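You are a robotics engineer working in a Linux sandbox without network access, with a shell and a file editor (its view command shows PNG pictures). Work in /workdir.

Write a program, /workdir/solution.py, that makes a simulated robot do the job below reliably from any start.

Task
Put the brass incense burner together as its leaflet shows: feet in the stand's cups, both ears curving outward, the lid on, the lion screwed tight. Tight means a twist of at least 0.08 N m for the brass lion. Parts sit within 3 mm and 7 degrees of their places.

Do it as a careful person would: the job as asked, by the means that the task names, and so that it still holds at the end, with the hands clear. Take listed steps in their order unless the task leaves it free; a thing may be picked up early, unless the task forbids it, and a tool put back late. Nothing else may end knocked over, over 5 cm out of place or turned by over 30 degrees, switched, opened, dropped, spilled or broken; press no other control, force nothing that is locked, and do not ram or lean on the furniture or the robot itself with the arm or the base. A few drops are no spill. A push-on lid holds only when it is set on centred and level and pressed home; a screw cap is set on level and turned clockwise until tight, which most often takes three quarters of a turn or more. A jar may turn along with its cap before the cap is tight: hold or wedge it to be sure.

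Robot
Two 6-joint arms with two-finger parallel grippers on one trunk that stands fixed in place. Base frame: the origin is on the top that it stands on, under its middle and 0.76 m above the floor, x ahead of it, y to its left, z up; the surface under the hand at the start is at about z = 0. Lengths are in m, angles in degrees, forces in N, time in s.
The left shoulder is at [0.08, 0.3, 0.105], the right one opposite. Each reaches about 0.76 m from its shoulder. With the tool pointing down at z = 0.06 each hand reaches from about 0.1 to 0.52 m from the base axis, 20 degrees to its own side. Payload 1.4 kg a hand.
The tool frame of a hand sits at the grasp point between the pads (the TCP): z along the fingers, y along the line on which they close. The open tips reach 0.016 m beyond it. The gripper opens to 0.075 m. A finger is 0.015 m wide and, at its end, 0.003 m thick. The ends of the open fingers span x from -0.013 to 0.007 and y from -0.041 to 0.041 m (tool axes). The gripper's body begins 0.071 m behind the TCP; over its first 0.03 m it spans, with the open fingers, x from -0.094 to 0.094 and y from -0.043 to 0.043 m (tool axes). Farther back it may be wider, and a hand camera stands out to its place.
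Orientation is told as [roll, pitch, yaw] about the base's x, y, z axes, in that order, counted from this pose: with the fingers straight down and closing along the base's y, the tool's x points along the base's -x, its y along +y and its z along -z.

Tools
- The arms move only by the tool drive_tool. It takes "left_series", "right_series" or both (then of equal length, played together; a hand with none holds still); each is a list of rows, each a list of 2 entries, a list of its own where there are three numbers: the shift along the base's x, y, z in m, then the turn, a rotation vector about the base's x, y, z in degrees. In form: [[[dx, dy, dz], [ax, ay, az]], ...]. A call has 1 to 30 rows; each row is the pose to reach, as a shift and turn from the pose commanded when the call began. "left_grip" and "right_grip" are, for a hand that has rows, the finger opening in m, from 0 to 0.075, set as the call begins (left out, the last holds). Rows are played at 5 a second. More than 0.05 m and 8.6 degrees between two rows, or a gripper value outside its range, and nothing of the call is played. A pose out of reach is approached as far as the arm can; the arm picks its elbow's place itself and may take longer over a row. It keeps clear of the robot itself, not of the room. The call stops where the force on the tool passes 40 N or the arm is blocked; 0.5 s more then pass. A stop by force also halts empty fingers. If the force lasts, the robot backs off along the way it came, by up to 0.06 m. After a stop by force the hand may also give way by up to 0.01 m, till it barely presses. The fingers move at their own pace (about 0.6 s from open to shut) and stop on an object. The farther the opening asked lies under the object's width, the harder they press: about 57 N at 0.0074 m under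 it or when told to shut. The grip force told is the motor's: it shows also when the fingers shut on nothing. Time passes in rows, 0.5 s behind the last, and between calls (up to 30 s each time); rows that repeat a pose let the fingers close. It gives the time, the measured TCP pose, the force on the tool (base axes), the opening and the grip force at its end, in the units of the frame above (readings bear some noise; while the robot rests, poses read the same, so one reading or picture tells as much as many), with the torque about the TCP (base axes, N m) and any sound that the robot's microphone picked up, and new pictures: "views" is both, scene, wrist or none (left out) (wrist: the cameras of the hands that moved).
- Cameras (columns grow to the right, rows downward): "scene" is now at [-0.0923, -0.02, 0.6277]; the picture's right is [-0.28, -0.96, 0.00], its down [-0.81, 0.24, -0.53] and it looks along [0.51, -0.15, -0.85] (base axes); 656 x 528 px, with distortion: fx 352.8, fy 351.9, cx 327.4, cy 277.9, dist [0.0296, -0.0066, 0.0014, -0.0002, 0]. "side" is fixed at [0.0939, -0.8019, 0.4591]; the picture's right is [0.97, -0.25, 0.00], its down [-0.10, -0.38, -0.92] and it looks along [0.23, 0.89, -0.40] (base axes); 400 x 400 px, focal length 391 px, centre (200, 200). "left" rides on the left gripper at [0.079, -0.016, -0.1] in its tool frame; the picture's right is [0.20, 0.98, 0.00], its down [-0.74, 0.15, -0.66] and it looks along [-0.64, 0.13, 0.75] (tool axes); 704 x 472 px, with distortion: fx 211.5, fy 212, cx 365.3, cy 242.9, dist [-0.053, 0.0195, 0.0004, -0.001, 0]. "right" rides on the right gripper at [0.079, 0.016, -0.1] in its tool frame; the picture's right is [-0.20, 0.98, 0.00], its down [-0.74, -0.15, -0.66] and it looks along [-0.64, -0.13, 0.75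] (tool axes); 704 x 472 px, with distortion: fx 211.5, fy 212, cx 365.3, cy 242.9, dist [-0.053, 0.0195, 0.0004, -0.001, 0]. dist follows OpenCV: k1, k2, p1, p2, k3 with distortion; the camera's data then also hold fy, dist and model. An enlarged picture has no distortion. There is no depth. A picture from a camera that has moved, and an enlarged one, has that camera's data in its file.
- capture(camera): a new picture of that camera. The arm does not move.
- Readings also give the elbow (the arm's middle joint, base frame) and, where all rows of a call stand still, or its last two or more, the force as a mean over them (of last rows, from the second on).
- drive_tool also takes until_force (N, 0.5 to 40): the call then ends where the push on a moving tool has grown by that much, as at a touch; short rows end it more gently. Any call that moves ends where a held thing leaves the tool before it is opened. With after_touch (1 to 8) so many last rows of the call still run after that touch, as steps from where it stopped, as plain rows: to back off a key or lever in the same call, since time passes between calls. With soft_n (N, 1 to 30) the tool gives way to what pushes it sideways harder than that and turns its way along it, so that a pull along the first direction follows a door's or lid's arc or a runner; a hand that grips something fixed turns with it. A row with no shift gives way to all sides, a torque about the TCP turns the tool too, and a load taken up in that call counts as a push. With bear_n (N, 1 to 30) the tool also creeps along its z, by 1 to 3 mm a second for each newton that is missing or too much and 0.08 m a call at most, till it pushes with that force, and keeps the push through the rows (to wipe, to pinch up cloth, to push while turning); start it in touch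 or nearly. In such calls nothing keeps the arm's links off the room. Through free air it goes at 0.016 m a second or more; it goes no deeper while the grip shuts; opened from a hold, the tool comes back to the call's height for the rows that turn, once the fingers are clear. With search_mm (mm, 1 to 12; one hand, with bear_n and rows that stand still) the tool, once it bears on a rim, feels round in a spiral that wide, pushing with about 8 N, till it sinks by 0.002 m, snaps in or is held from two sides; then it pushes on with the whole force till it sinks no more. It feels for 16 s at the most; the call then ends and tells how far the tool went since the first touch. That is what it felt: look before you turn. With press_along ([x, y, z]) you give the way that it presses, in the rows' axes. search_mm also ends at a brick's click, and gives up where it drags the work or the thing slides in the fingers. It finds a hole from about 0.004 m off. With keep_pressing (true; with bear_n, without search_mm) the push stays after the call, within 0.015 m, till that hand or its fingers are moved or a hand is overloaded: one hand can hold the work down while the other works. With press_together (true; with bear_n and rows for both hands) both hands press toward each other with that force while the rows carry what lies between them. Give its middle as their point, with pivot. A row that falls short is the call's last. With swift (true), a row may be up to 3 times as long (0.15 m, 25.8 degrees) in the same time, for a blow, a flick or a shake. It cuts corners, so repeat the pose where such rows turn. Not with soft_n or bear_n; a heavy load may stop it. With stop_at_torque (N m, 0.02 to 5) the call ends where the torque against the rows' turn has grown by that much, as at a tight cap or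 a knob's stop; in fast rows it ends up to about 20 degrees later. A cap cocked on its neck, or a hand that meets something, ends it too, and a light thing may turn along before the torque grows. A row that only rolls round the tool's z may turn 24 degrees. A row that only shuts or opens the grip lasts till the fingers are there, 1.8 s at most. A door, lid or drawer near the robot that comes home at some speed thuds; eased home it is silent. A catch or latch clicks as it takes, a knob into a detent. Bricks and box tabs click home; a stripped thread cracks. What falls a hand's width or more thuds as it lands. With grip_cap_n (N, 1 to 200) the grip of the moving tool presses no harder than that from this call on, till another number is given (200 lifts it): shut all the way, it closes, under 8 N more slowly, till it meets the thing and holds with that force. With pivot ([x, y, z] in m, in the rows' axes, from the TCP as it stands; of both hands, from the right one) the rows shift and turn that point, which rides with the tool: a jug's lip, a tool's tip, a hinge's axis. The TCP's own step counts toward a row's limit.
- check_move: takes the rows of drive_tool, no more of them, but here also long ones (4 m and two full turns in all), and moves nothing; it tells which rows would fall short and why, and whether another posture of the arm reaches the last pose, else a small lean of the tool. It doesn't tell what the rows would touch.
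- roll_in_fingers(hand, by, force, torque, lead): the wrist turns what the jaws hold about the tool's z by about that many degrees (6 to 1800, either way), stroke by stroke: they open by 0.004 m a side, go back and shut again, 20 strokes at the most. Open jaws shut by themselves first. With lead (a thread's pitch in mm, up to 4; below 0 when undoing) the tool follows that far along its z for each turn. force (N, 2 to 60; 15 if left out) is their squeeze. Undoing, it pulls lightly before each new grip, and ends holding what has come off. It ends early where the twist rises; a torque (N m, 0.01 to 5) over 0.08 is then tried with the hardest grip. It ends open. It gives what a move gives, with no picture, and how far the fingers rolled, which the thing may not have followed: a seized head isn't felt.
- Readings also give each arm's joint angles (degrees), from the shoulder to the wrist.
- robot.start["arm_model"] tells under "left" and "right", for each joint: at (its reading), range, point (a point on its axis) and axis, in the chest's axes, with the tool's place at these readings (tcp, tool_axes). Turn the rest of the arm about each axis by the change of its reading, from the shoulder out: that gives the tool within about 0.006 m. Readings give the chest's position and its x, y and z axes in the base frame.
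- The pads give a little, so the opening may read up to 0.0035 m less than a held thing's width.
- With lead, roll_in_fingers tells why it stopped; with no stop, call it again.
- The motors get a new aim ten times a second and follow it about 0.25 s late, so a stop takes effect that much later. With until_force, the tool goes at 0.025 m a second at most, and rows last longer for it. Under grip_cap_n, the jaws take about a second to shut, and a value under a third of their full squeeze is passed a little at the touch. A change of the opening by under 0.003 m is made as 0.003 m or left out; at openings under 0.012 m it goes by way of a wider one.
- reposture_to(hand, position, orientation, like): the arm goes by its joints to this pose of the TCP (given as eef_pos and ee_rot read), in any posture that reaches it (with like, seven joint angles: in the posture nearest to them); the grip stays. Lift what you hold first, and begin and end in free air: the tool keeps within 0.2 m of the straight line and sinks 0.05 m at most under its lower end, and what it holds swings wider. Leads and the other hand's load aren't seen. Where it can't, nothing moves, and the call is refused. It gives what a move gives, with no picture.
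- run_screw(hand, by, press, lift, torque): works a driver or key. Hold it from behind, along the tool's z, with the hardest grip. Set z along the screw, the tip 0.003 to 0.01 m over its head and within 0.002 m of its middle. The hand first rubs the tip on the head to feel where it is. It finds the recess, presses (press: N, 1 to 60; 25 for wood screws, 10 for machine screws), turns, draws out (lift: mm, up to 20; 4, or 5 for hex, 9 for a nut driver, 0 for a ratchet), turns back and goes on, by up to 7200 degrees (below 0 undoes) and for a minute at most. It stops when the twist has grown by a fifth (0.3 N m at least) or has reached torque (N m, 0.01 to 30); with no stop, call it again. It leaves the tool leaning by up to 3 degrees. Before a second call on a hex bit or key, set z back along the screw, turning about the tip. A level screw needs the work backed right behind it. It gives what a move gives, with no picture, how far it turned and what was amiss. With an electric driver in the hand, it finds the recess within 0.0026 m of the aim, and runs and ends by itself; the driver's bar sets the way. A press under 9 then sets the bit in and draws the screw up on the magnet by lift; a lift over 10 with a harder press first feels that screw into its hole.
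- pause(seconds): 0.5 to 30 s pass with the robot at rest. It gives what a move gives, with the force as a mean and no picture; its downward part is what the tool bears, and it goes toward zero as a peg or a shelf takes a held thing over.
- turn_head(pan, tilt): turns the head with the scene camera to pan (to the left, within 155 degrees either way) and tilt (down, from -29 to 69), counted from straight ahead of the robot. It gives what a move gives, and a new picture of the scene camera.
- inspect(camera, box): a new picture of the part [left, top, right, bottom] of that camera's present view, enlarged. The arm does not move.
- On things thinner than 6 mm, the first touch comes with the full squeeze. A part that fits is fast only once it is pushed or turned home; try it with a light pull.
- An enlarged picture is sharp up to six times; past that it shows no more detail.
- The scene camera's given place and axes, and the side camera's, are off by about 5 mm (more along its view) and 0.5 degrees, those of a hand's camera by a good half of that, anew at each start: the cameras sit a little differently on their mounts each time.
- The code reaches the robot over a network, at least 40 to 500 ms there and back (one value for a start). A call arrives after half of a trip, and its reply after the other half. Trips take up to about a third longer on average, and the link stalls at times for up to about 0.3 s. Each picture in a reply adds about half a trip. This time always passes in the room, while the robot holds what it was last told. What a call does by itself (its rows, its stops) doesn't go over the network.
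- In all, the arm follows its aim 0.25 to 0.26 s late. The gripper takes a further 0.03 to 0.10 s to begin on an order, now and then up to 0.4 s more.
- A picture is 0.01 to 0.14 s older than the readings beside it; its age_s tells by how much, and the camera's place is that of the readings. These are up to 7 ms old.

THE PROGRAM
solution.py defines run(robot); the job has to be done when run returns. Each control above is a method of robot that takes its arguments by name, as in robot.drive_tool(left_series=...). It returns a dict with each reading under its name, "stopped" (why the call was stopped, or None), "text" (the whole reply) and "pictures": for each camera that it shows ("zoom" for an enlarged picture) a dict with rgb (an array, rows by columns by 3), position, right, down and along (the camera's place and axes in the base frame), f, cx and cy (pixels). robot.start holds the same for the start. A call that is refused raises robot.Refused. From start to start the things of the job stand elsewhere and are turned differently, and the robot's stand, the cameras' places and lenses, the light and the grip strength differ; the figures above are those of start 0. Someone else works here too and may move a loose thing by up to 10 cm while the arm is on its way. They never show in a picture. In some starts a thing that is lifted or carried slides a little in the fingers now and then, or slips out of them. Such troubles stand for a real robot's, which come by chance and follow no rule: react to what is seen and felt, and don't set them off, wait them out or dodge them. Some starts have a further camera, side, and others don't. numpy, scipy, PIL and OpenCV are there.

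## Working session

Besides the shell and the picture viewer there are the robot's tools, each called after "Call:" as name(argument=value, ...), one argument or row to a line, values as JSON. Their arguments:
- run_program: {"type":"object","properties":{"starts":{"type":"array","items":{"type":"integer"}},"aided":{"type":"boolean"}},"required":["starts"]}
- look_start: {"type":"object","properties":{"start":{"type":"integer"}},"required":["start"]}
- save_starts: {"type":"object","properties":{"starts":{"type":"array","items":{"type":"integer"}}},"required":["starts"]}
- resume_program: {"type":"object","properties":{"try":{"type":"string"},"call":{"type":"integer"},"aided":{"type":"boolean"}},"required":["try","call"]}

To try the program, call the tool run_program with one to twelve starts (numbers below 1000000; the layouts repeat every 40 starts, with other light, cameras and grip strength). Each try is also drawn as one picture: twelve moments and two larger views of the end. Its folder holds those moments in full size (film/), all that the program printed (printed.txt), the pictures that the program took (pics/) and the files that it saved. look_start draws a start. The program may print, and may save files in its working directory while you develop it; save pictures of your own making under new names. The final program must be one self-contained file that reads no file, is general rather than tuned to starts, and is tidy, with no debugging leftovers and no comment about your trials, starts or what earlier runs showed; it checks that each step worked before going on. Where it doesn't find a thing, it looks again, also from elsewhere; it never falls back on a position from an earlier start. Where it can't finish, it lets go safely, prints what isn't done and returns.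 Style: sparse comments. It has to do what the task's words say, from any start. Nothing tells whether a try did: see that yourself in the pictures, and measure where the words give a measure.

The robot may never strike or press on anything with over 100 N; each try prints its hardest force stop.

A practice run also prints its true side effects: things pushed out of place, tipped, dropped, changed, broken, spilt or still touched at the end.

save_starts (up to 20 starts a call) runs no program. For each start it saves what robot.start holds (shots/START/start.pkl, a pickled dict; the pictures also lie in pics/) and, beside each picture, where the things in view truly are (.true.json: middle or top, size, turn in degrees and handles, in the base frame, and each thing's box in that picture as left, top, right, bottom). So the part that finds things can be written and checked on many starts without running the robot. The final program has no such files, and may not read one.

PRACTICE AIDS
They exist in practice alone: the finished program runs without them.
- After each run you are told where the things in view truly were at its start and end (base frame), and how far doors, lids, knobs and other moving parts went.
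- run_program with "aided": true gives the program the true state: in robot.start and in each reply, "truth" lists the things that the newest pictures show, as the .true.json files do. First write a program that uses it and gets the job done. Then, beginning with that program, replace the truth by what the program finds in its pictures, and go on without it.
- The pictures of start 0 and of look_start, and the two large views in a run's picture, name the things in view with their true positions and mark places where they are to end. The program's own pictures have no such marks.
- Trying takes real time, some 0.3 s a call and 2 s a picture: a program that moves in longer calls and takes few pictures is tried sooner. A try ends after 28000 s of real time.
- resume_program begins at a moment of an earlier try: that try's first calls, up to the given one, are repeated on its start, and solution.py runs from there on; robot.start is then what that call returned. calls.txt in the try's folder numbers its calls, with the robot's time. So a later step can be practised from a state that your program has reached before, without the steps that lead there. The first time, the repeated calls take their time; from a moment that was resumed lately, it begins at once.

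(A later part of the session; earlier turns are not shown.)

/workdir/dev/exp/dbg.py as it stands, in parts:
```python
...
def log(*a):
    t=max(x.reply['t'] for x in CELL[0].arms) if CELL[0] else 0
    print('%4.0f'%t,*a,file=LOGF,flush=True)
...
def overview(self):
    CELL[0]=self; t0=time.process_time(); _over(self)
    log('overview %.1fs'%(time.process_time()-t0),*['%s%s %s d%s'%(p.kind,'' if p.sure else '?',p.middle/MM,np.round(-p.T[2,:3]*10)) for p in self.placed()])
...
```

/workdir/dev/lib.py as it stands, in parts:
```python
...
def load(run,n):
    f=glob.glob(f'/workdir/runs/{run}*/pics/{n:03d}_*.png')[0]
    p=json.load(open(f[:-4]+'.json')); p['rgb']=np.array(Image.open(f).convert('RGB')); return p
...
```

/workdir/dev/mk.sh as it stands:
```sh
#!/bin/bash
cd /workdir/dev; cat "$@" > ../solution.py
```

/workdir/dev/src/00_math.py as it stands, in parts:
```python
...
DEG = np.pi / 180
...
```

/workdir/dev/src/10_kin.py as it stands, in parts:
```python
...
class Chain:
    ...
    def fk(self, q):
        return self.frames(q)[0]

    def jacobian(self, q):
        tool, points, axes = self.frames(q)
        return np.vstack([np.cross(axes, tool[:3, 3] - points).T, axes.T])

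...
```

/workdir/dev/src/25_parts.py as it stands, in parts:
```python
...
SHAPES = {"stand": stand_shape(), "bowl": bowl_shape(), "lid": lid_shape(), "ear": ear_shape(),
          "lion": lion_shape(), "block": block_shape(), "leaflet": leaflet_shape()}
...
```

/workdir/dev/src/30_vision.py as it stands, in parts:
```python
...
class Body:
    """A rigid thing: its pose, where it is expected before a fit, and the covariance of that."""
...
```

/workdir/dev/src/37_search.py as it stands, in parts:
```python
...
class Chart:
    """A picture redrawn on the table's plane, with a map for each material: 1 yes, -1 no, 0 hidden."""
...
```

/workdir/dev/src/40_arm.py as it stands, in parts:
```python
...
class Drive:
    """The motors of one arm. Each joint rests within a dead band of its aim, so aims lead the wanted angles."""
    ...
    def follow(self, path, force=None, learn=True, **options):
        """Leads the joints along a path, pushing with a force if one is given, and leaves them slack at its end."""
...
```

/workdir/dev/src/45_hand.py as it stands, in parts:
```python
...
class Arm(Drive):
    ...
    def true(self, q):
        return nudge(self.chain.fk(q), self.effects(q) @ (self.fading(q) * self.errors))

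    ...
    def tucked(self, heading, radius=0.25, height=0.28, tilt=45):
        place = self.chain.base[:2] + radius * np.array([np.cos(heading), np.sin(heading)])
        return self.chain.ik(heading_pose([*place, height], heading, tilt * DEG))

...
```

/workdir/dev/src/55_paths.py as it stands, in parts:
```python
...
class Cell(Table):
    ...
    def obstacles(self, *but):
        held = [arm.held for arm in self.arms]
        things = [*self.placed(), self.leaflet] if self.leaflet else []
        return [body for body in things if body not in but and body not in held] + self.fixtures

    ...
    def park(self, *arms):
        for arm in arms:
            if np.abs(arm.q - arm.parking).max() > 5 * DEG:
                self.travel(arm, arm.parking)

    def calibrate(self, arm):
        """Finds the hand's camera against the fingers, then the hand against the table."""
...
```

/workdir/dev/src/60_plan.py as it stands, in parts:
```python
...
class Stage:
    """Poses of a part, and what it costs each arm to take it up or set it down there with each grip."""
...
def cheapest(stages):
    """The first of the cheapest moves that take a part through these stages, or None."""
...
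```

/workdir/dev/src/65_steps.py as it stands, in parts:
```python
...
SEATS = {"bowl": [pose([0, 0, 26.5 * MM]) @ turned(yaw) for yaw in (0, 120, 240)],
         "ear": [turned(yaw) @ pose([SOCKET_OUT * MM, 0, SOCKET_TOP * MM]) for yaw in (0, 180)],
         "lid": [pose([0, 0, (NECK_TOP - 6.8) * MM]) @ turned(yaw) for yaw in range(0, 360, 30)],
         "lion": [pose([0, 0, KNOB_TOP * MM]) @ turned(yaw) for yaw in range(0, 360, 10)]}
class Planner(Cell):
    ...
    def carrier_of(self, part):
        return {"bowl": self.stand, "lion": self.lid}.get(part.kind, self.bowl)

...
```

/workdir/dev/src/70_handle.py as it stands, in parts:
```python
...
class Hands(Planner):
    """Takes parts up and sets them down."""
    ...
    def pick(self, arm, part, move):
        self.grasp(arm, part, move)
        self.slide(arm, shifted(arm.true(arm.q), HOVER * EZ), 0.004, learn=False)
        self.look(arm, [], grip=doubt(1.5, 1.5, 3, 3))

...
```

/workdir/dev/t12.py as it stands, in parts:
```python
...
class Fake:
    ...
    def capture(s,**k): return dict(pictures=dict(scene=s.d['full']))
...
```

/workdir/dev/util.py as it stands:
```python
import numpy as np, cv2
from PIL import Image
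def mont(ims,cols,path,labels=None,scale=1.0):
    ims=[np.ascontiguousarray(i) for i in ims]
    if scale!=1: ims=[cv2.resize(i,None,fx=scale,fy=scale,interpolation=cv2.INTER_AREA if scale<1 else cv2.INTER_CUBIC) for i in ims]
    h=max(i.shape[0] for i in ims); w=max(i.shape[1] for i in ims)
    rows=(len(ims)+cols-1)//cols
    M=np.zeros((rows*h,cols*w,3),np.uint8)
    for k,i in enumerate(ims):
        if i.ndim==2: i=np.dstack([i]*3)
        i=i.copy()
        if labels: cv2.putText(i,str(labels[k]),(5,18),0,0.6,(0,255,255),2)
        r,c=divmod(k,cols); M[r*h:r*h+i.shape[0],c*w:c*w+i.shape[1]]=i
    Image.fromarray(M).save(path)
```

```bash
cd /workdir/runs/015_start23; cut -c1-230 log.txt
```

```text
  10 overview 4.9s stand [219.4  73.3  17.2] d[ -0.  -0. -10.] bowl [384.5 -95.5  52.1] d[ -0.  -0. -10.] lid [267.  215.8  25. ] d[  0.   0. -10.] block [481.6 -10.9  13.9] d[  0.   0. -10.] ear [514.6 -33.1  52.1] d[  0.  -0. -1
  22  look 1 l ok x1 stand:0.73/0.69 bowl:0.65/0.64 lid:0.75/0.82 hand [-0.6 -9.   1.8  0.6 -2.2 -1.1] subj [ 0.2  0.2 -0.  -0.1] 0.4s
  25  look 2 l ok x1 stand:0.73/0.71 bowl:0.66/0.65 lid:0.72/0.83 hand [-0.5 -0.3 -0.3 -0.2  0.2 -0.2] subj [ 0.1  0.  -0.1  0. ] 0.2s
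  36  look 3 r ok x1 stand:0.80/0.70 bowl:0.70/0.62 lid:0.74/0.82 hand [ 5.4 -2.  -0.9 -1.2 -3.1  1.1] subj [-0.1 -0.1  0.1  0. ] 0.4s
  40  look 4 r ok x1 stand:0.77/0.70 bowl:0.71/0.57 lid:0.76/0.82 hand [ 0.1 -0.8 -0.7 -0.1  0.2  0.2] subj [ 0.  -0.  -0.1 -0. ] 0.4s
  45 [[np.float64(0.9345599080308884), 20], [np.float64(0.9356652123661091), 20]]
  45 [[np.float64(2.2220559612794406), 20], [np.float64(2.2210827169801317), np.float64(2.5406418104114623)]]
  45 [[20, np.float64(0.8115786533837885)], [np.float64(2.2441572077587493), np.float64(0.8106054090844794)]]
  45 == bowl left 1.1011614581273181
  55  look 5 l ok x1 bowl:0.64/0.65 hand [ 1.7  0.8 -0.9  0.1 -0.1 -0. ] subj [ 0.3 -0.1 -0.  -0. ] 0.2s
  58  look 6 l ok x1 bowl:0.63/0.59 hand [-0.5 -0.5  0.   0.1  0.  -0.1] subj [-0.  -0.  -0.1 -0. ] 0.2s
  72  look 7 l ok x1 bowl:0.63/0.48 hand [-0.6 -0.1 -0.3  0.2  0.  -0.1] subj [-13.8  14.   18.8  -0.3] hold [ 1.2  0.1  0.3 -0.   0.3 -0.1] 0.2s
  77  look 8 l ok x1 stand:0.61/0.66 bowl:0.52/0.46 hand [ 1.3  0.8 -1.3  0.5 -0.4  0.2] subj [-0.1 -0.   0.1  0. ] hold [-2.1 -0.1  1.7  0.1 -1.6 -0.1] 0.3s
  77    align [  4.6 -12.4 -12.2] [-2.3 -1.8 -0.7]
  86  look 9 l ok x1 stand:0.62/0.61 bowl:0.59/0.44 hand [ 0.   0.7 -0.1  0.1  0.1  0. ] subj [-0.2  0.2 -0.   0.1] hold [-1.1 -0.1  0.2  0.2 -0.6  0.3] 0.3s
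  86    align [ 0.4 -0.1  0.5] [ 0.7 -0.1  1. ]
  88    lower 8.0 [-0.7 -0.1  3.6  0.5  0.5 -0.3] F [2.3, 0.0, -3.7] None
  90    lower 4.0 [-0.8  0.6  2.2  0.2  0.2  0.2] F [1.5, 0.4, -4.0] None
  92    lower 0.0 [-1.   0.5  0.1 -0.   0.1  0.1] F [-0.5, -0.2, -1.5] None
  93    lower -2.0 [-0.9 -0.2 -0.2 -0.1  0.2  0.2] F [0.0, -1.4, 0.3] None
  95    lower -4.0 [-0.1 -0.2 -0.  -0.1  0.1  0.3] F [0.3, -0.7, 1.1] None
  95  look 10 l ok x1 stand:0.61/0.60 bowl:0.61/0.47 hand [-0.1  0.3  0.6  0.  -0.  -0. ] subj [ 0.2 -0.1 -0.1 -0.2] hold [ 0.4 -0.1 -0.3  0.2  0.3  0.3] 0.3s
  95    seated [-0.4  0.8  0.7  0.2  0.1  0.1]
 100  look 11 l ok x1 bowl:0.59/0.56 stand:0.67/0.60 hand [ 0.2  0.2  0.4 -0.  -0.   0.1] subj [-0.   0.   0.1 -0.1] 0.3s
 100    after [-0.4  0.6  0.6  0.1 -0.2 -0.2]
 100 == ear right 0.81149525494816
 116  look 12 r ok x1 ear:0.88/0.84 block:0.53/0.54 hand [ 0.3 -1.7  0.7  0.6 -0.8  0.6] subj [-1.3  0.   1.5  0. ] 0.2s
 120  look 13 r ok x1 ear:0.85/0.85 block:0.52/0.53 hand [ 0.8 -0.4  0.3  0.2 -0.1 -0. ] subj [-0.   0.2 -0.1 -0.1] 0.2s
 129  look 14 r ok x1 ear:0.66/0.77 hand [-0.1  0.4  0.2 -0.1  0.3  0.3] subj [-3.  -1.6 27.3 -1. ] hold [-0.  -0.5  0.1  1.6 -0.5  0.6] 0.1s
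 137  look 15 r ok x1 bowl:0.64/0.60 stand:-1.00/0.55 ear:0.73/0.68 hand [-1.5 -0.8  1.7 -0.1  0.  -0. ] subj [ 0.   0.  -0.9 -0.1] hold [-0.   0.1  0.1 -0.4 -0.3 -0.4] 0.3s
 137    align [  2.7   2.6 -13.1] [ 0.8 -0.6 -0.4]
 146  look 16 r ok x1 bowl:0.53/0.55 stand:-1.00/0.56 ear:0.68/0.72 hand [-0.7  0.4  0.9 -0.2  0.   0. ] subj [0.1 0.1 0.5 0. ] hold [-0.  -0.1 -0.  -0.4  0.2 -0.3] 0.4s
 146    align [ 0.8 -0.1  0.4] [ 0.5 -0.4 -0.3]
 148    lower 17.0 [ 1.1  0.9 16.6 -0.1  0.1 -0. ] F [0.4, 1.7, 1.0] None
 150    lower 13.0 [ 0.5  0.8 14.4 -0.1  0.1 -0. ] F [0.1, -0.7, -0.7] None
 152    lower 9.0 [ 0.7  0.9 14.3  0.4 -0.1 -0. ] F [0.8, 1.4, 3.2] None
 154    lower 5.0 [ 0.3  4.1 12.7  1.1 -0.4  0.1] F [-0.6, -0.5, 0.8] None
 157    lower 1.0 [ 1.1  2.3  3.5  0.4 -0.2  0. ] F [2.2, 1.8, 0.9] None
 159    lower 0.0 [ 1.   1.9  2.4  0.4 -0.2 -0.1] F [1.0, 2.6, 0.4] None
 161    lower -2.0 [ 1.2  2.2  0.3  0.5 -0.3 -0.1] F [-1.2, 0.0, -1.5] None
 163    lower -4.0 [ 1.4  2.2 -0.5  0.6 -0.3 -0.1] F [-0.3, -1.2, -0.2] None
 163  look 17 r ok x1 bowl:0.56/0.47 stand:-1.00/0.62 ear:0.74/0.76 hand [ 0.1  0.6 -0.8 -0.6  0.2 -0.5] subj [-0.1  0.2 -0.3  0.3] hold [ 0.1  0.5 -1.5 -0.7  1.7  0.2] 0.3s
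 163    seated [ 0.6  0.8 -0.2 -1.7  0.5 -0.3]
 168  look 18 r ok x1 ear:0.81/0.82 stand:-1.00/0.64 bowl:0.54/0.56 hand [-1.5  0.2  0.7  0.1 -0.   0.2] subj [-0.6 -0.3  0.7  0. ] 0.3s
 168    after [ 0.1  0.5  0.2 -2.5  0.2 -0.2]
 168 no plan ear
 168 == lid left 1.8335661298073407
 187  look 19 l ok x1 lid:0.68/0.75 hand [ 2.4  1.1 -0.6 -0.9 -0.3  0.2] subj [-0.2 -0.1  0.1  0. ] 0.2s
 191  look 20 l ok x1 lid:0.67/0.69 hand [ 0.2  0.2  0.1 -0.3  0.1  0.1] subj [ 0.   0.  -0.1 -0. ] 0.2s
 200  look 21 l ok x1 lid:0.60/0.70 hand [-0.6 -0.1 -0.2 -0.1  0.2  0.1] subj [-4.5 -0.9 38.6 -0. ] hold [ 1.2 -0.1  0.6  0.6  0.4 -0.1] 0.2s
 219  look 22 l ok x1 bowl:0.58/0.51 stand:0.53/0.49 ear:0.92/0.81 lid:0.83/0.62 hand [-1.2 -0.6 -0.4 -0.1 -0.4  0.1] subj [-0.2 -0.1 -0.2  0.1] hold [ 0.   0.2 -0.4 -0.3 -0.1  0.3] 0.5s
 219    align [  5.9   0.4 -26.1] [-0.7 -0.6  0.6]
 226  look 23 l ok x1 bowl:0.59/0.50 stand:0.52/0.44 ear:0.79/0.91 lid:0.65/0.55 hand [-0.  -0.   0.3 -0.1 -0.2  0.2] subj [ 0.3 -0.1  0.1 -0.1] hold [-0.   0.   0.3  0.1 -0.  -0. ] 0.5s
 226    align [-0.3  0.1  0.4] [-0.1  0.2 -0.2]
 229    lower 7.0 [0.6 0.7 6.4 0.3 0.  0.3] F [-0.7, 0.0, -1.4] None
 231    lower 3.0 [-0.6  0.5  2.8  0.3  0.1 -0.2] F [0.1, -1.6, -0.2] None
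 233    lower 0.0 [ 0.4  0.   0.5 -0.2 -0.1  0. ] F [0.4, 0.5, -1.7] None
 234    lower -2.0 [ 0.8  0.2  0.2 -0.2 -0.2 -0. ] F [-1.0, -2.1, 1.9] None
 236    lower -4.0 [ 0.7  0.2  0.2 -0.3 -0.3  0. ] F [-0.1, -1.6, 2.7] None
 236  look 24 l ok x1 bowl:0.59/0.51 stand:0.55/0.52 ear:0.85/0.90 lid:0.59/0.62 hand [-0.2  0.1 -0.1 -0.  -0.1 -0.1] subj [-0.2  0.   0.   0. ] hold [ 0.2  0.   0.1 -0.1  0.6  0. ] 0.5s
 236    seated [ 0.6  0.2 -0.2 -0.2  0.2 -0. ]
 242  look 25 l ok x1 lid:0.65/0.79 stand:0.53/0.63 bowl:0.55/0.52 ear:0.81/0.50 hand [ 0.9  0.6  0.1  0.  -0.1  0.4] subj [-0.4  0.2 -0.  -0. ] 0.6s
 242    after [ 0.2  0.3 -0.2  0.2  0.4 -0. ]
 242 == lion right 1.5374919109363736
 257  look 26 r ok x1 lion:0.64/0.65 hand [ 1.3 -0.9  0.1 -0.3 -0.4 -0.1] subj [ 0.1  0.1 -0.   0.5] 0.2s
 260  look 27 r ok x1 lion:0.67/0.16 hand [ 0.2  0.6  0.2  0.1 -0.  -0. ] subj [-0.5  0.   0.1  0.8] 0.2s
 274  look 28 r ok x1 lion:0.56/0.00 hand [-0.  0. -0.  0.  0. -0.] subj [-2.1 -2.8 36.3  0.7] hold [-0.7 -0.4 -0.5  0.3  0.7 -0.9] 0.2s
 280  look 29 r ok x1 lid:0.71/0.72 stand:0.46/0.48 bowl:0.59/0.56 ear:0.67/0.86 lion:0.60/0.28 hand [-0.3 -0.8  0.5 -0.2 -0.3 -0. ] subj [ 0.  -0.   0.5  0. ] hold [-0.1  0.3 -0.2  0.3  0.   0.4] 0.6s
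 280    align [  1.8   4.  -23.2] [ 1.3 -0.3  0.5]
 284  look 30 r ok x1 lid:0.66/0.81 stand:-1.00/0.40 bowl:0.41/0.60 ear:0.62/0.90 lion:0.50/-1.00 hand [-0.6 -0.1  0.4  0.   0.1  0.1] subj [-0.2  0.   0.1 -0.1] hold [ 0.2 -0.2 -0.2 -0.  -0.1 -0.2] 0.6s
 284    align [ 0.7  0.8 -0.2] [ 0.2  0.1 -0.3]
 291  look 31 r ok x1 lid:0.63/0.81 stand:-1.00/0.42 bowl:0.43/0.57 ear:0.58/0.90 lion:0.49/-1.00 hand [ 0.3 -0.3  0.1 -0.1 -0.1  0. ] subj [-0.  -0.1  0.3 -0. ] hold [-0.2 -0.1  0.5 -0.6  0.3 -0.1] 0.6s
 291    align [-0.8  0.2 -0.2] [ 0.3 -0.3 -0.1]
 294  look 32 r ok x1 lid:0.63/0.81 stand:-1.00/0.42 bowl:0.43/0.57 ear:0.54/0.91 lion:0.54/0.09 hand [ 0.2 -0.2  0.2 -0.  -0.1  0. ] subj [-0. -0.  0.  0.] hold [-0.1  0.   0.3 -0.3  0.2 -0.1] 0.5s
 294    align [-0.6  0.  -0.1] [ 0.4 -0.5 -0.5]
 296    lower 7.5 [-1.7 -0.3  6.8 -0.2  0.   0.4] F [-0.1, -0.2, -1.7] None
 298    lower 3.5 [-0.7  0.   3.2 -0.  -0.1  0.1] F [-0.2, -0.8, -1.2] None
 300    lower 0.0 [ 0.1  0.1  3.1  0.2 -0.2 -0. ] F [0.9, 1.9, 2.6] None
 302    lower -2.0 [ 0.6  1.3  2.9  0.6 -0.4  0.1] F [1.1, 2.2, 2.8] None
 304    lower -4.0 [-0.1  1.7  2.6  0.8 -0.6  0.1] F [0.6, -0.8, 2.9] None
 304  look 33 r ok x1 lid:0.68/0.85 stand:-1.00/0.63 bowl:0.59/0.57 ear:0.56/0.90 lion:0.49/-1.00 hand [ 0.7 -0.3  0.2 -0.  -0.1 -0.2] subj [-0.1  0.4  0.1 -0. ] hold [-0.2  0.1 -0.4 -0.2  0.4  0.3] 0.5s
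 304    seated [ 0.4  1.2  3.2  0.2 -0.5 -0.1]
 309  look 34 r ok x1 lion:0.63/0.64 stand:-1.00/0.63 bowl:0.55/0.55 lid:0.68/0.80 ear:0.59/0.90 hand [-0.8  0.4  0.1  0.1 -0.   0.4] subj [-0.7 -1.3  0.2 -3.1] 0.7s
 309    after [-0.   0.1  3.4 -0.2  0.2 -3.2]
```

View /workdir/runs/015_start23/film.png

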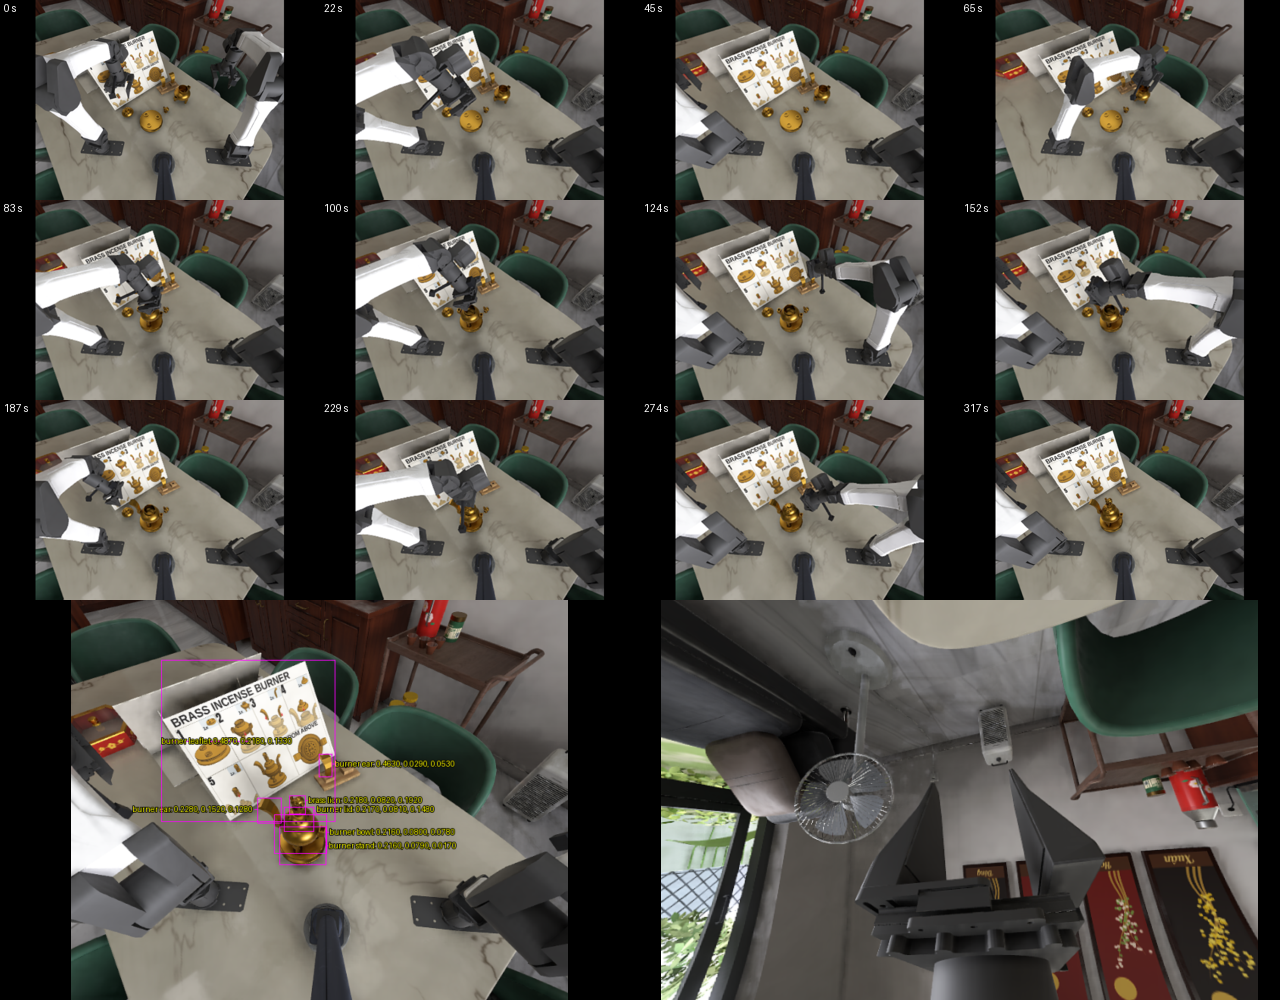

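```bash
cd /workdir/dev; cat >> exp/dbg.py <<'E'
class Counted:
    def __init__(s,robot,n=0,start=None): s.r,s.n,s.start,s.Refused,s.last=robot,n,start or robot.start,robot.Refused,None
    def __getattr__(s,k):
        f=getattr(s.r,k)
        def call(**kw):
            s.n+=1; s.last=r=f(**kw)
            for key in r:
                if 'sound' in key and r[key]: log('   SOUND',r[key])
            if r.get('stopped'): log('   STOPPED',r['stopped'])
            return r
        return call
ARMKEYS=('errors','unknown','last_seen','sag','band','aim','q','gap','hold','calibrated')
def save(c,tag):
    idx=lambda p: None if p is None else c.parts.index(p)
    d=dict(start={k:v for k,v in c.robot.start.items()},n=c.robot.n,head=c.head.T,leaflet=c.leaflet.T,chart=c.chart.__dict__,
      parts=[(p.T,idx(p.carrier),p.seat,p.sure) for p in c.parts],
      arms=[({k:getattr(a,k) for k in ARMKEYS},a.camera.mount,idx(a.held),{k:v for k,v in a.reply.items() if k!='pictures'}) for a in c.arms])
    d['chart']={k:(v.astype(np.float32) if k=='places' else v) for k,v in d['chart'].items() if k!='maps'}
    pickle.dump(d,open('ck_%s.pkl'%tag,'wb')); log('checkpoint',tag,'call',c.robot.n)
def restore(C,robot,path):
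    d=pickle.load(open(path,'rb')); rs=Drive.resync; Drive.resync=lambda s:None
    c=C(Counted(robot,d['n'],d['start'])); Drive.resync=rs; CELL[0]=c
    c.head.T=d['head']; c.leaflet=Body(d['leaflet'],SHAPES['leaflet']); c.chart=Chart.__new__(Chart); c.chart.__dict__.update(d['chart'])
    for p,(T,i,seat,sure) in zip(c.parts,d['parts']):
        p.T,p.carrier,p.sure=T,None if i is None else c.parts[i],sure
        p.seat=seat if seat is None else min(SEATS[p.kind],key=lambda s:np.abs(s-seat).sum())
    for a,(st,m,h,reply) in zip(c.arms,d['arms']):
        a.__dict__.update(st); a.camera.mount=m; a.held=None if h is None else c.parts[h]; a.reply=reply
    return c
JLOG=open('joints.pkl','wb'); _play=Drive.play
def play(self,aims,*a,**k):
    q0=self.q
    try: _play(self,aims,*a,**k)
    finally:
        r=self.reply; pickle.dump(dict(side=self.side,t=r['t'],q0=q0,aims=aims[-6:],q=self.q,F=np.r_[r[self.side+'_ft_force'],r[self.side+'_torque']],held=getattr(self,'held',None) and self.held.kind,hold=getattr(self,'hold',None),J=self.chain.jacobian(self.q),T=self.chain.fk(self.q),sag=self.sag.copy(),band=self.band.copy()),JLOG); JLOG.flush()
Drive.play=play
def truth(c,names=('lion','lid','bowl','stand')):
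    r=c.robot.capture(camera='scene'); T=r.get('truth') or []
    T=T['things'] if isinstance(T,dict) else T
    log('   truth',*['%s %s %s'%(n,np.array(t['middle'])*1000,t.get('turn',t.get('turned'))) for n in names for t in T if t['name'].endswith(n)])
E
python - <<'E'
import json
d=json.load(open('/workdir/shots/23/pics/000_scene.true.json')); print(d.keys()); print([t for t in d['things'] if 'lion' in t['name'] or 'lid' in t['name']])
E
cat > exp/e8.py <<'E'
def run(robot):
    c=Hands(Counted(robot))
    for a in c.arms:
        a.follow([a.tucked(0),a.parking])
    c.overview()
    for a in c.arms: c.calibrate(a); c.park(a)
    ob=c.obstacles(c.bowl,*c.ears); starts=[Stage(c.arms,e,[e.T],c.obstacles(e,c.bowl)) for e in c.ears]; sc=[]
    for seat in SEATS['bowl']:
        B=c.stand.T@seat; ends=[Stage(c.arms,c.ears[0],[B@s],ob+[Body(B,SHAPES['bowl'])]) for s in SEATS['ear']]
        M=[[(lambda m:m.cost if m else 20)(cheapest([s,e])) for e in ends] for s in starts]
        sc+=[(M[0][0]+M[1][1],seat,(0,1)),(M[0][1]+M[1][0],seat,(1,0))]; log(np.array(M).ravel())
    _,bs,order=min(sc,key=lambda s:s[0])
    for part,seats in ((c.bowl,[bs]),(c.ears[0],[SEATS['ear'][order[0]]]),(c.ears[1],[SEATS['ear'][order[1]]]),(c.lid,SEATS['lid']),(c.lion,SEATS['lion'])):
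        for k in range(3):
            car=c.carrier_of(part); goals=[car.T@s for s in seats]; ob=c.obstacles(part)
            m=cheapest([Stage(c.arms,part,[part.T],ob),Stage(c.arms,part,goals,ob)])
            if m is None: log('no plan',part.kind); break
            log('==',part.kind,m.arm.side,m.cost)
            seat=seats[int(np.argmin([np.abs(g-m.target).sum() for g in goals]))]
            c.park(*[a for a in c.arms if a is not m.arm])
            try: c.pick(m.arm,part,m)
            except Trouble as e:
                log('trouble',e)
                if m.arm.held: raise
                c.park(m.arm); c.overview(); continue
            c.seat(m.arm,seat,m.opening); break
    c.park(*c.arms); save(c,'lion'); truth(c); log(c.robot.last['text']); log(c.robot.last.keys())
E
./mk.sh src/[0-7]*.py exp/dbg.py exp/e8.py
```

```text
dict_keys(['time_s', 'things'])
[{'name': 'burner lid', 'centre': [0.262, 0.221, 0.025], 'size': [0.068, 0.068, 0.05], 'yaw': -85.0, 'tilt': 0, 'foot_top_z': [0.0, 0.05], 'box': [227, 282, 259, 310]}, {'name': 'brass lion', 'centre': [0.289, 0.003, 0.023], 'size': [0.024, 0.038, 0.046], 'yaw': -35.0, 'tilt': 0, 'foot_top_z': [0.0, 0.046], 'box': [337, 281, 353, 299]}]
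```

Call:
run_program(
  starts=[14],
  aided=true,
)

```text
start 14: the program crashed; ended at 192 s after 84 calls; force stops 0; side effects: burner ear1 is still touched; picture: runs/016_start14/film.png
truly, at the start (base frame, m): burner stand middle [0.208, 0.006, 0.017], turned -135.0 degrees; burner bowl middle [0.341, -0.192, 0.052], turned -29.0 degrees; burner lid middle [0.3, 0.145, 0.025], turned -153.0 degrees; burner ear middle [0.493, -0.003, 0.053], turned 15.0 degrees; burner ear middle [0.512, -0.071, 0.053], turned 15.0 degrees; brass lion middle [0.275, -0.078, 0.023], turned -35.0 degrees; burner leaflet middle [0.522, 0.183, 0.133], turned -45.0 degrees; wooden ear block middle [0.488, -0.041, 0.014], turned -75.0 degrees; sweets box leaflet middle [0.637, 0.397, 0.133], turned 135.0 degrees; dining chair middle [0.526, -0.242, -0.342], turned -132.0 degrees
truly, at the end (base frame, m): burner stand middle [0.208, 0.006, 0.017], turned -135.0 degrees; burner bowl middle [0.208, 0.006, 0.078], turned 105.0 degrees; burner lid middle [0.3, 0.145, 0.025], turned -153.0 degrees; burner ear middle [0.118, 0.049, 0.178], turned 106.0 degrees; burner ear middle [0.187, 0.067, 0.183], turned 106.0 degrees; brass lion middle [0.275, -0.078, 0.023], turned -35.0 degrees; wooden ear block middle [0.158, 0.04, 0.141], turned 16.0 degrees; fish sauce bottle cap middle [-0.12, -0.092, 0.264], turned 155.0 degrees; fish sauce bottle middle [-0.12, -0.092, 0.134], turned 155.0 degrees; burner leaflet middle [0.522, 0.183, 0.133], turned -45.0 degrees
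Traceback (most recent call last):
  File "solution.py", line 1610, in run
    c.seat(m.arm,seat,m.opening); break
    ~~~~~~^^^^^^^^^^^^^^^^^^^^^^
  File "solution.py", line 1494, in seat
    self.align(arm, carrier, seat, depth + 0.005)
    ~~~~~~~~~~^^^^^^^^^^^^^^^^^^^^^^^^^^^^^^^^^^^
  File "solution.py", line 1479, in align
    self.look(arm, subjects, np.vstack([apply(p.T, p.shape.hull) for p in (part, carrier)]))
    ~~~~~~~~~^^^^^^^^^^^^^^^^^^^^^^^^^^^^^^^^^^^^^^^^^^^^^^^^^^^^^^^^^^^^^^^^^^^^^^^^^^^^^^^
  File "solution.py", line 1530, in look
    r=_look(self,arm,subjects,*a,**k); ok='ok'; return r
  File "solution.py", line 1149, in look
    raise Trouble(f"the {bodies[0].kind} is not where it was expected")
<run_path>.Trouble: the bowl is not where it was expected
```

```bash
cd /workdir/runs/016_start14; cut -c1-230 log.txt | tail -22; ls L*
```

```text
  74  look 6 r ok x1 bowl:0.61/0.50 hand [ 0.3 -0.1 -0.1  0.   0.  -0. ] subj [-0.1  0.1 -0.  -0. ] 0.2s
  85  look 7 r ok x1 bowl:0.57/0.49 hand [-0.6  0.4 -0.3  0.1  0.2  0.1] subj [-16.2  -6.   27.3  -0. ] hold [-1.6 -0.3  0.8  0.2 -0.6  0.3] 0.2s
  99  look 8 r ok x1 stand:0.59/0.69 bowl:0.61/0.59 hand [ 1.2 -0.2  0.7 -0.2 -0.3 -0.5] subj [-0.1  0.1  0.  -0.2] hold [-0.   0.   0.6 -0.   0.  -0. ] 0.3s
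  99    align [ 0.5 16.8 -8.5] [ 4.7 -1.1  1.4]
 111  look 9 r ok x2 stand:0.58/0.69 bowl:0.62/0.50 hand [-1.1  0.2  0.2  0.1  0.   0.2] subj [-0.2  0.3  0.1 -0. ] hold [10.5  1.8 -8.4  0.3  7.9  2. ] 0.6s
 111    align [-1.2 15.6  0.1] [7.8 1.7 1.9]
 124  look 10 r ok x1 stand:0.61/0.68 bowl:0.61/0.56 hand [-0.4  0.5 -0.  -0.1 -0.1  0.1] subj [ 0.  -0.1 -0.   0. ] hold [ 0.1 -0.  -0.   0.   0.   0.1] 0.3s
 124    align [-0.   0.1  0.4] [0.2 0.1 0.1]
 128    lower 8.0 [-0.9 -0.1  6.  -0.   0.1 -0. ] F [1.2, 1.4, -3.6] None
 130    lower 4.0 [-0.1 -0.8  2.7 -0.2  0.1 -0. ] F [1.2, 1.1, -4.7] None
 133    lower 0.0 [-0.6  0.2 -0.4  0.2  0.  -0.2] F [0.4, 0.2, -4.3] None
 135    lower -2.0 [-0.3  0.  -0.5  0.2  0.  -0.2] F [-0.2, 0.0, -4.5] None
 137    lower -4.0 [-0.7  0.8 -0.6  0.4 -0.  -0.1] F [-0.3, 1.5, -2.6] None
 137  look 11 r ok x1 stand:0.63/0.69 bowl:0.59/0.54 hand [ 0.6 -0.2  0.3 -0.  -0.  -0.1] subj [-0.1 -0.  -0.   0. ] hold [ 0.3 -0.2 -0.4  0.2  0.3  0.1] 0.3s
 137    seated [ 0.4  0.1 -0.2  0.1 -0.2 -0.5]
 144  look 12 r ok x1 bowl:0.64/0.62 stand:0.56/0.68 hand [-0.5  1.4  0.6  0.3 -0.   0.2] subj [ 0.1 -0.1  0.4  0.1] 0.3s
 144    after [ 0.4  0.   0.1  0.   0.1 -0.6]
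 144 == ear right 0.9087959103448148
 153  look 13 r ok x1 ear:0.81/0.75 block:0.41/0.41 hand [ 1.5 -0.6  0.4  0.4 -0.4  0. ] subj [0.1 0.3 1.4 0. ] 0.2s
 158  look 14 r ok x1 ear:0.70/0.72 block:0.44/0.39 hand [-0.9  0.4  1.6  0.4 -0.5  0.5] subj [-1.2  0.2  1.2 -0. ] 0.2s
 177  look 15 r ok x1 ear:0.50/0.68 hand [-0.5  0.3 -0.4 -0.3  0.2  0.5] subj [-11.8  -4.2  25.4   0. ] hold [ 1.  -1.5  0.7  1.8 -0.5  0.2] 0.1s
 190  look 16 r FAIL x2 bowl:0.09/0.36 stand:-1.00/0.40 ear:0.48/0.58 hand [ 0.2 -1.4 -0.1 -0.1 -0.3  0.4] subj [0. 0. 0. 0.] hold [0. 0. 0. 0. 0. 0.] 0.6s
L001.jpg
L002.jpg
L003.jpg
L004.jpg
L005.jpg
L006.jpg
L007.jpg
L008.jpg
L009.jpg
L010.jpg
L011.jpg
L012.jpg
L013.jpg
L014.jpg
L015.jpg
L016.jpg
```

View /workdir/runs/016_start14/L014.jpg

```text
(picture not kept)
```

```bash
cd /workdir/dev; cat > t25.py <<'E'
from lib import *
def jl(f):
    out=[]; f=open(f,'rb')
    while True:
        try: out.append(pickle.load(f))
        except EOFError: return out
if __name__=='__main__':
  R=jl(sys.argv[1])
  for r in R:
    e=(r['aims'][-1]-r['q'])/DEG; tau=r['J'].T@r['F']
    print('%4.0f'%r['t'],r['side'][0],(r['held'] or '-')[:4].ljust(4),'e',e,'tau',tau,'F',r['F'][:3],'sag',r['sag']/DEG)
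  E=np.array([(r['aims'][-1]-r['q']) for r in R]); T=np.array([r['J'].T@r['F'] for r in R])
  for j in range(6): p=np.polyfit(E[:,j],T[:,j],1); print(j,p,np.corrcoef(E[:,j],T[:,j])[0,1])
E
python t25.py ../runs/016_start14/joints.pkl | cut -c1-200
```

```text
   7 l -    e [-0.3   0.24  0.08 -0.22 -0.9  -0.  ] tau [ 0.11 -0.21 -0.26  0.01 -0.03 -0.04] F [ 0.1 -0.6  1. ] sag [0. 0. 0. 0. 0. 0.]
  12 r -    e [-0.52  0.11  0.11 -0.02 -0.67 -0.1 ] tau [ 0.11 -0.2   0.07  0.27 -0.08  0.03] F [-0.3  1.4  0.1] sag [0. 0. 0. 0. 0. 0.]
  29 l -    e [-0.1  -0.25 -0.29 -0.02  0.71  0.3 ] tau [ 0.03  0.07  0.52  0.34 -0.04 -0.03] F [-0.5  1.2 -1.4] sag [-0.11  0.08  0.03 -0.08  0.    0.  ]
  35 l -    e [ 0.03 -0.06 -0.4   0.29  0.12 -0.06] tau [-0.03  0.42  0.47 -0.02  0.03 -0.  ] F [ 0.4 -0.2 -1.9] sag [-0.1  -0.03 -0.08 -0.06  0.25  0.  ]
  42 l -    e [ 0.03  0.33  0.02 -0.12 -0.03  0.21] tau [-0.06 -0.04 -0.01  0.07  0.04 -0.01] F [-0.4  0.   0.2] sag [-0.06 -0.05 -0.19  0.06  0.2  -0.02]
  49 r -    e [-0.04 -0.33 -0.15 -0.16  0.66  0.24] tau [-0.09 -0.1  -0.45 -0.28  0.04 -0.01] F [0.8 0.7 1.2] sag [-0.18  0.04  0.04 -0.01 -0.23 -0.03]
  55 r -    e [-0.09  0.09 -0.41  0.25  0.18 -0.15] tau [ 0.02  0.25  0.28 -0.03 -0.02  0.03] F [ 0.1  0.3 -1.2] sag [-0.13 -0.09 -0.03 -0.06  0.08  0.06]
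  62 r -    e [ 0.37  0.36 -0.36 -0.04 -0.5   0.39] tau [-0.14  0.13  0.79  0.58  0.14 -0.03] F [-1.5  0.9 -2.1] sag [-0.12 -0.03 -0.16  0.05  0.11 -0.01]
  70 r -    e [ 0.1   0.11 -0.19  0.14  0.42  0.11] tau [-0.05 -0.1   0.17  0.22  0.01 -0.05] F [-0.8 -0.7  0.1] sag [ 0.05  0.11 -0.23  0.02 -0.1   0.13]
  74 r -    e [ 0.04  0.02  0.16 -0.03  0.08  0.19] tau [-0.19 -0.06  0.12  0.14  0.11 -0.08] F [-0.2 -1.   0.1] sag [ 0.07  0.11 -0.22  0.06  0.08  0.12]
  79 r -    e [-0.11  0.05 -0.11  0.01 -0.18  0.06] tau [ 0.07  0.08  0.18  0.12 -0.04 -0.05] F [-0.4  0.  -0.2] sag [ 0.06  0.08 -0.09  0.03  0.08  0.15]
  81 r -    e [-0.07  0.03 -0.08 -0.07 -0.22  0.07] tau [ 0.36 -0.37 -0.67 -0.41 -0.09  0.1 ] F [0.3 1.4 0.9] sag [-0.    0.07 -0.09  0.02 -0.01  0.12]
  85 r bowl e [ 0.07 -0.36 -1.63 -1.32  1.07  0.11] tau [-0.13  1.57  2.29  0.72 -0.22 -0.04] F [-1.4 -1.  -6.2] sag [-0.    0.07 -0.09  0.02 -0.01  0.12]
  99 r bowl e [-0.06 -1.85 -1.17 -1.18 -1.87 -0.48] tau [-0.25  1.59  1.1  -0.17  0.35 -0.09] F [ 1.4  1.1 -4.9] sag [-0.    0.07 -0.09  0.02 -0.01  0.12]
 103 r bowl e [-0.01 -1.41 -0.94 -2.54 -1.98  0.  ] tau [-0.32  1.3   0.92 -0.09  0.43 -0.1 ] F [ 1.5  0.7 -4. ] sag [-0.02 -0.6  -0.47 -0.4  -0.01  0.12]
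 105 r bowl e [-0.04 -1.63 -0.76 -2.8  -1.73  0.06] tau [-0.66  1.25  0.37 -0.52  0.5  -0.17] F [ 3.2  1.8 -3.5] sag [-0.02 -0.89 -0.63 -1.1  -0.7   0.08]
 107 r bowl e [ 0.14 -1.58 -0.71 -2.57 -1.99  0.18] tau [ 0.08  1.44  0.88 -0.22  0.12 -0.01] F [ 0.7  2.2 -4.3] sag [-0.02 -1.15 -0.63 -1.69 -1.06  0.08]
 109 r bowl e [ 0.03 -0.81 -0.84 -0.82 -1.49 -0.09] tau [0.11 1.03 1.07 0.19 0.12 0.01] F [-0.4  0.2 -3.5] sag [-0.02 -1.3  -0.63 -2.   -1.38  0.08]
 111 r bowl e [ 0.03 -1.41 -0.39 -2.32 -1.38  0.39] tau [0.03 1.2  0.98 0.06 0.1  0.02] F [ 0.3  0.9 -3.6] sag [-0.02 -1.13 -0.63 -1.59 -1.42  0.08]
 116 r bowl e [-0.09 -1.2  -0.61 -1.78 -1.94 -0.1 ] tau [ 0.1   1.36  1.16  0.1   0.26 -0.01] F [ 0.2  1.2 -4.2] sag [-0.02 -1.23 -0.63 -1.85 -1.42  0.19]
 118 r bowl e [-0.02 -1.18 -0.7  -1.76 -1.86  0.02] tau [ 0.16  1.34  1.4   0.26  0.24 -0.03] F [-0.3  0.4 -4.5] sag [-0.04 -1.22 -0.63 -1.82 -1.6   0.09]
 120 r bowl e [-0.02 -1.27 -0.58 -1.93 -1.91  0.18] tau [-0.09  1.56  1.47  0.21  0.41 -0.07] F [ 0.6  0.4 -5. ] sag [-0.04 -1.22 -0.63 -1.82 -1.69  0.09]
 122 r bowl e [-0.06 -1.14 -0.72 -1.81 -1.83 -0.05] tau [0.3  1.33 1.6  0.46 0.21 0.01] F [-1.  -0.1 -4.5] sag [-0.04 -1.22 -0.63 -1.82 -1.77  0.09]
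 124 r bowl e [ 0.02 -1.25 -0.64 -1.84 -1.75  0.09] tau [-0.14  1.25  0.86 -0.09  0.36 -0.1 ] F [ 1.2  1.3 -3.8] sag [-0.04 -1.22 -0.63 -1.82 -1.79  0.04]
 128 r bowl e [-0.1  -1.19 -1.11 -1.38 -1.74 -0.08] tau [-0.12  1.12  0.7  -0.19  0.29 -0.13] F [ 1.2  1.4 -3.6] sag [-0.04 -1.22 -0.63 -1.82 -1.79  0.06]
 130 r bowl e [-0.04 -1.33 -0.73 -1.82 -1.87  0.09] tau [-0.2   1.48  1.14 -0.02  0.43 -0.09] F [ 1.2  1.1 -4.7] sag [-0.04 -1.22 -0.63 -1.82 -1.79  0.06]
 133 r bowl e [-0.07 -0.83 -1.21 -1.21 -1.75 -0.33] tau [-0.11  1.32  1.3   0.22  0.36 -0.02] F [ 0.4  0.2 -4.3] sag [-0.04 -1.22 -0.63 -1.82 -1.79  0.06]
 135 r bowl e [ 0.01 -0.82 -0.79 -1.7  -1.72 -0.24] tau [0.05 1.38 1.5  0.37 0.3  0.01] F [-0.2  0.  -4.5] sag [-0.04 -1.22 -0.63 -1.82 -1.79  0.06]
 137 r bowl e [-0.06 -0.77 -0.45 -2.   -1.65 -0.21] tau [0.27 0.92 0.72 0.08 0.11 0.05] F [-0.3  1.5 -2.6] sag [-0.04 -1.22 -0.63 -1.82 -1.79  0.06]
 141 r bowl e [-0.12 -0.69 -0.51 -0.84 -0.83 -0.31] tau [-0.16  0.19 -0.07 -0.12  0.13  0.02] F [ 0.7  0.7 -0.3] sag [-0.04 -1.22 -0.63 -1.82 -1.79  0.06]
 144 r -    e [-0.07  0.09 -0.32 -0.64  0.66  0.21] tau [-0.12  0.17  0.14  0.06  0.08  0.02] F [ 0.4 -0.2 -0.3] sag [-0.04 -1.22 -0.63 -1.82 -1.79  0.06]
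 153 r -    e [-0.07 -0.03 -0.67  0.52 -0.23 -0.03] tau [-0.03  1.01  1.79  1.03 -0.02  0.  ] F [-3.1 -1.7 -2.7] sag [-0.05 -1.22 -0.52 -1.41 -1.09  0.11]
 158 r -    e [ 0.01  0.08 -0.4   0.79 -0.35  0.07] tau [ 0.36 -0.01 -0.09 -0.07 -0.13  0.07] F [-0.1  0.8  0. ] sag [-0.06 -0.8  -0.57 -0.73 -0.79  0.06]
 163 r -    e [-0.01 -0.27 -0.77  0.64 -0.46  0.05] tau [-0.08  0.45  0.47  0.2   0.05 -0.04] F [-0.3 -0.3 -1. ] sag [-0.04 -0.49 -0.51 -0.2  -0.63  0.06]
 165 r -    e [ 0.03 -0.47 -0.53  0.29 -0.27  0.1 ] tau [-0.23  0.7   0.77  0.38  0.08 -0.01] F [-0.5 -0.7 -1.4] sag [-0.03 -0.41 -0.6   0.1  -0.57  0.06]
 167 r -    e [ 0.02 -0.43 -0.5  -0.3  -0.33 -0.  ] tau [ 0.19  0.85  1.17  0.62 -0.05  0.  ] F [-1.9 -0.5 -1.7] sag [-0.03 -0.41 -0.6   0.16 -0.57  0.06]
 169 r -    e [-0.08 -0.29 -0.71  0.39 -0.44  0.13] tau [ 0.33  1.01  0.89  0.36 -0.12  0.04] F [-0.6  0.5 -2.1] sag [-0.03 -0.41 -0.6   0.   -0.49  0.06]
 171 r -    e [ 0.02 -0.39 -0.51  0.12 -0.33  0.08] tau [ 0.22  0.24  0.26  0.12 -0.07  0.05] F [-0.5  0.3 -0.5] sag [-0.03 -0.41 -0.6   0.14 -0.49  0.09]
 173 r -    e [-0.05 -0.39 -0.49  0.09 -0.38  0.04] tau [ 0.12 -0.01  0.47  0.29 -0.   -0.01] F [-1.9 -0.7 -0.2] sag [-0.03 -0.41 -0.6   0.14 -0.43  0.08]
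 177 r ear  e [-0.09 -0.87 -1.46 -1.6   0.43  0.26] tau [-0.32  1.85  1.78  0.75  0.06 -0.08] F [-0.6 -1.1 -4. ] sag [-0.03 -0.41 -0.6   0.14 -0.43  0.08]
 190 r ear  e [ 0.13  1.08  0.22 -1.15 -0.12 -0.42] tau [ 0.23 -0.4   0.17  0.5  -0.09  0.13] F [-1.3 -1.8  0.9] sag [-0.03 -0.41 -0.6   0.14 -0.43  0.08]
0 [-9.94 -0.01] -0.10485428914046675
1 [-47.92   0.24] -0.8291393866995953
2 [-69.23   0.04] -0.763213189161223
3 [3.99 0.21] 0.22446330931125397
4 [-8.53 -0.  ] -0.7752639974027097
5 [-3.25 -0.02] -0.18636852321182243
```

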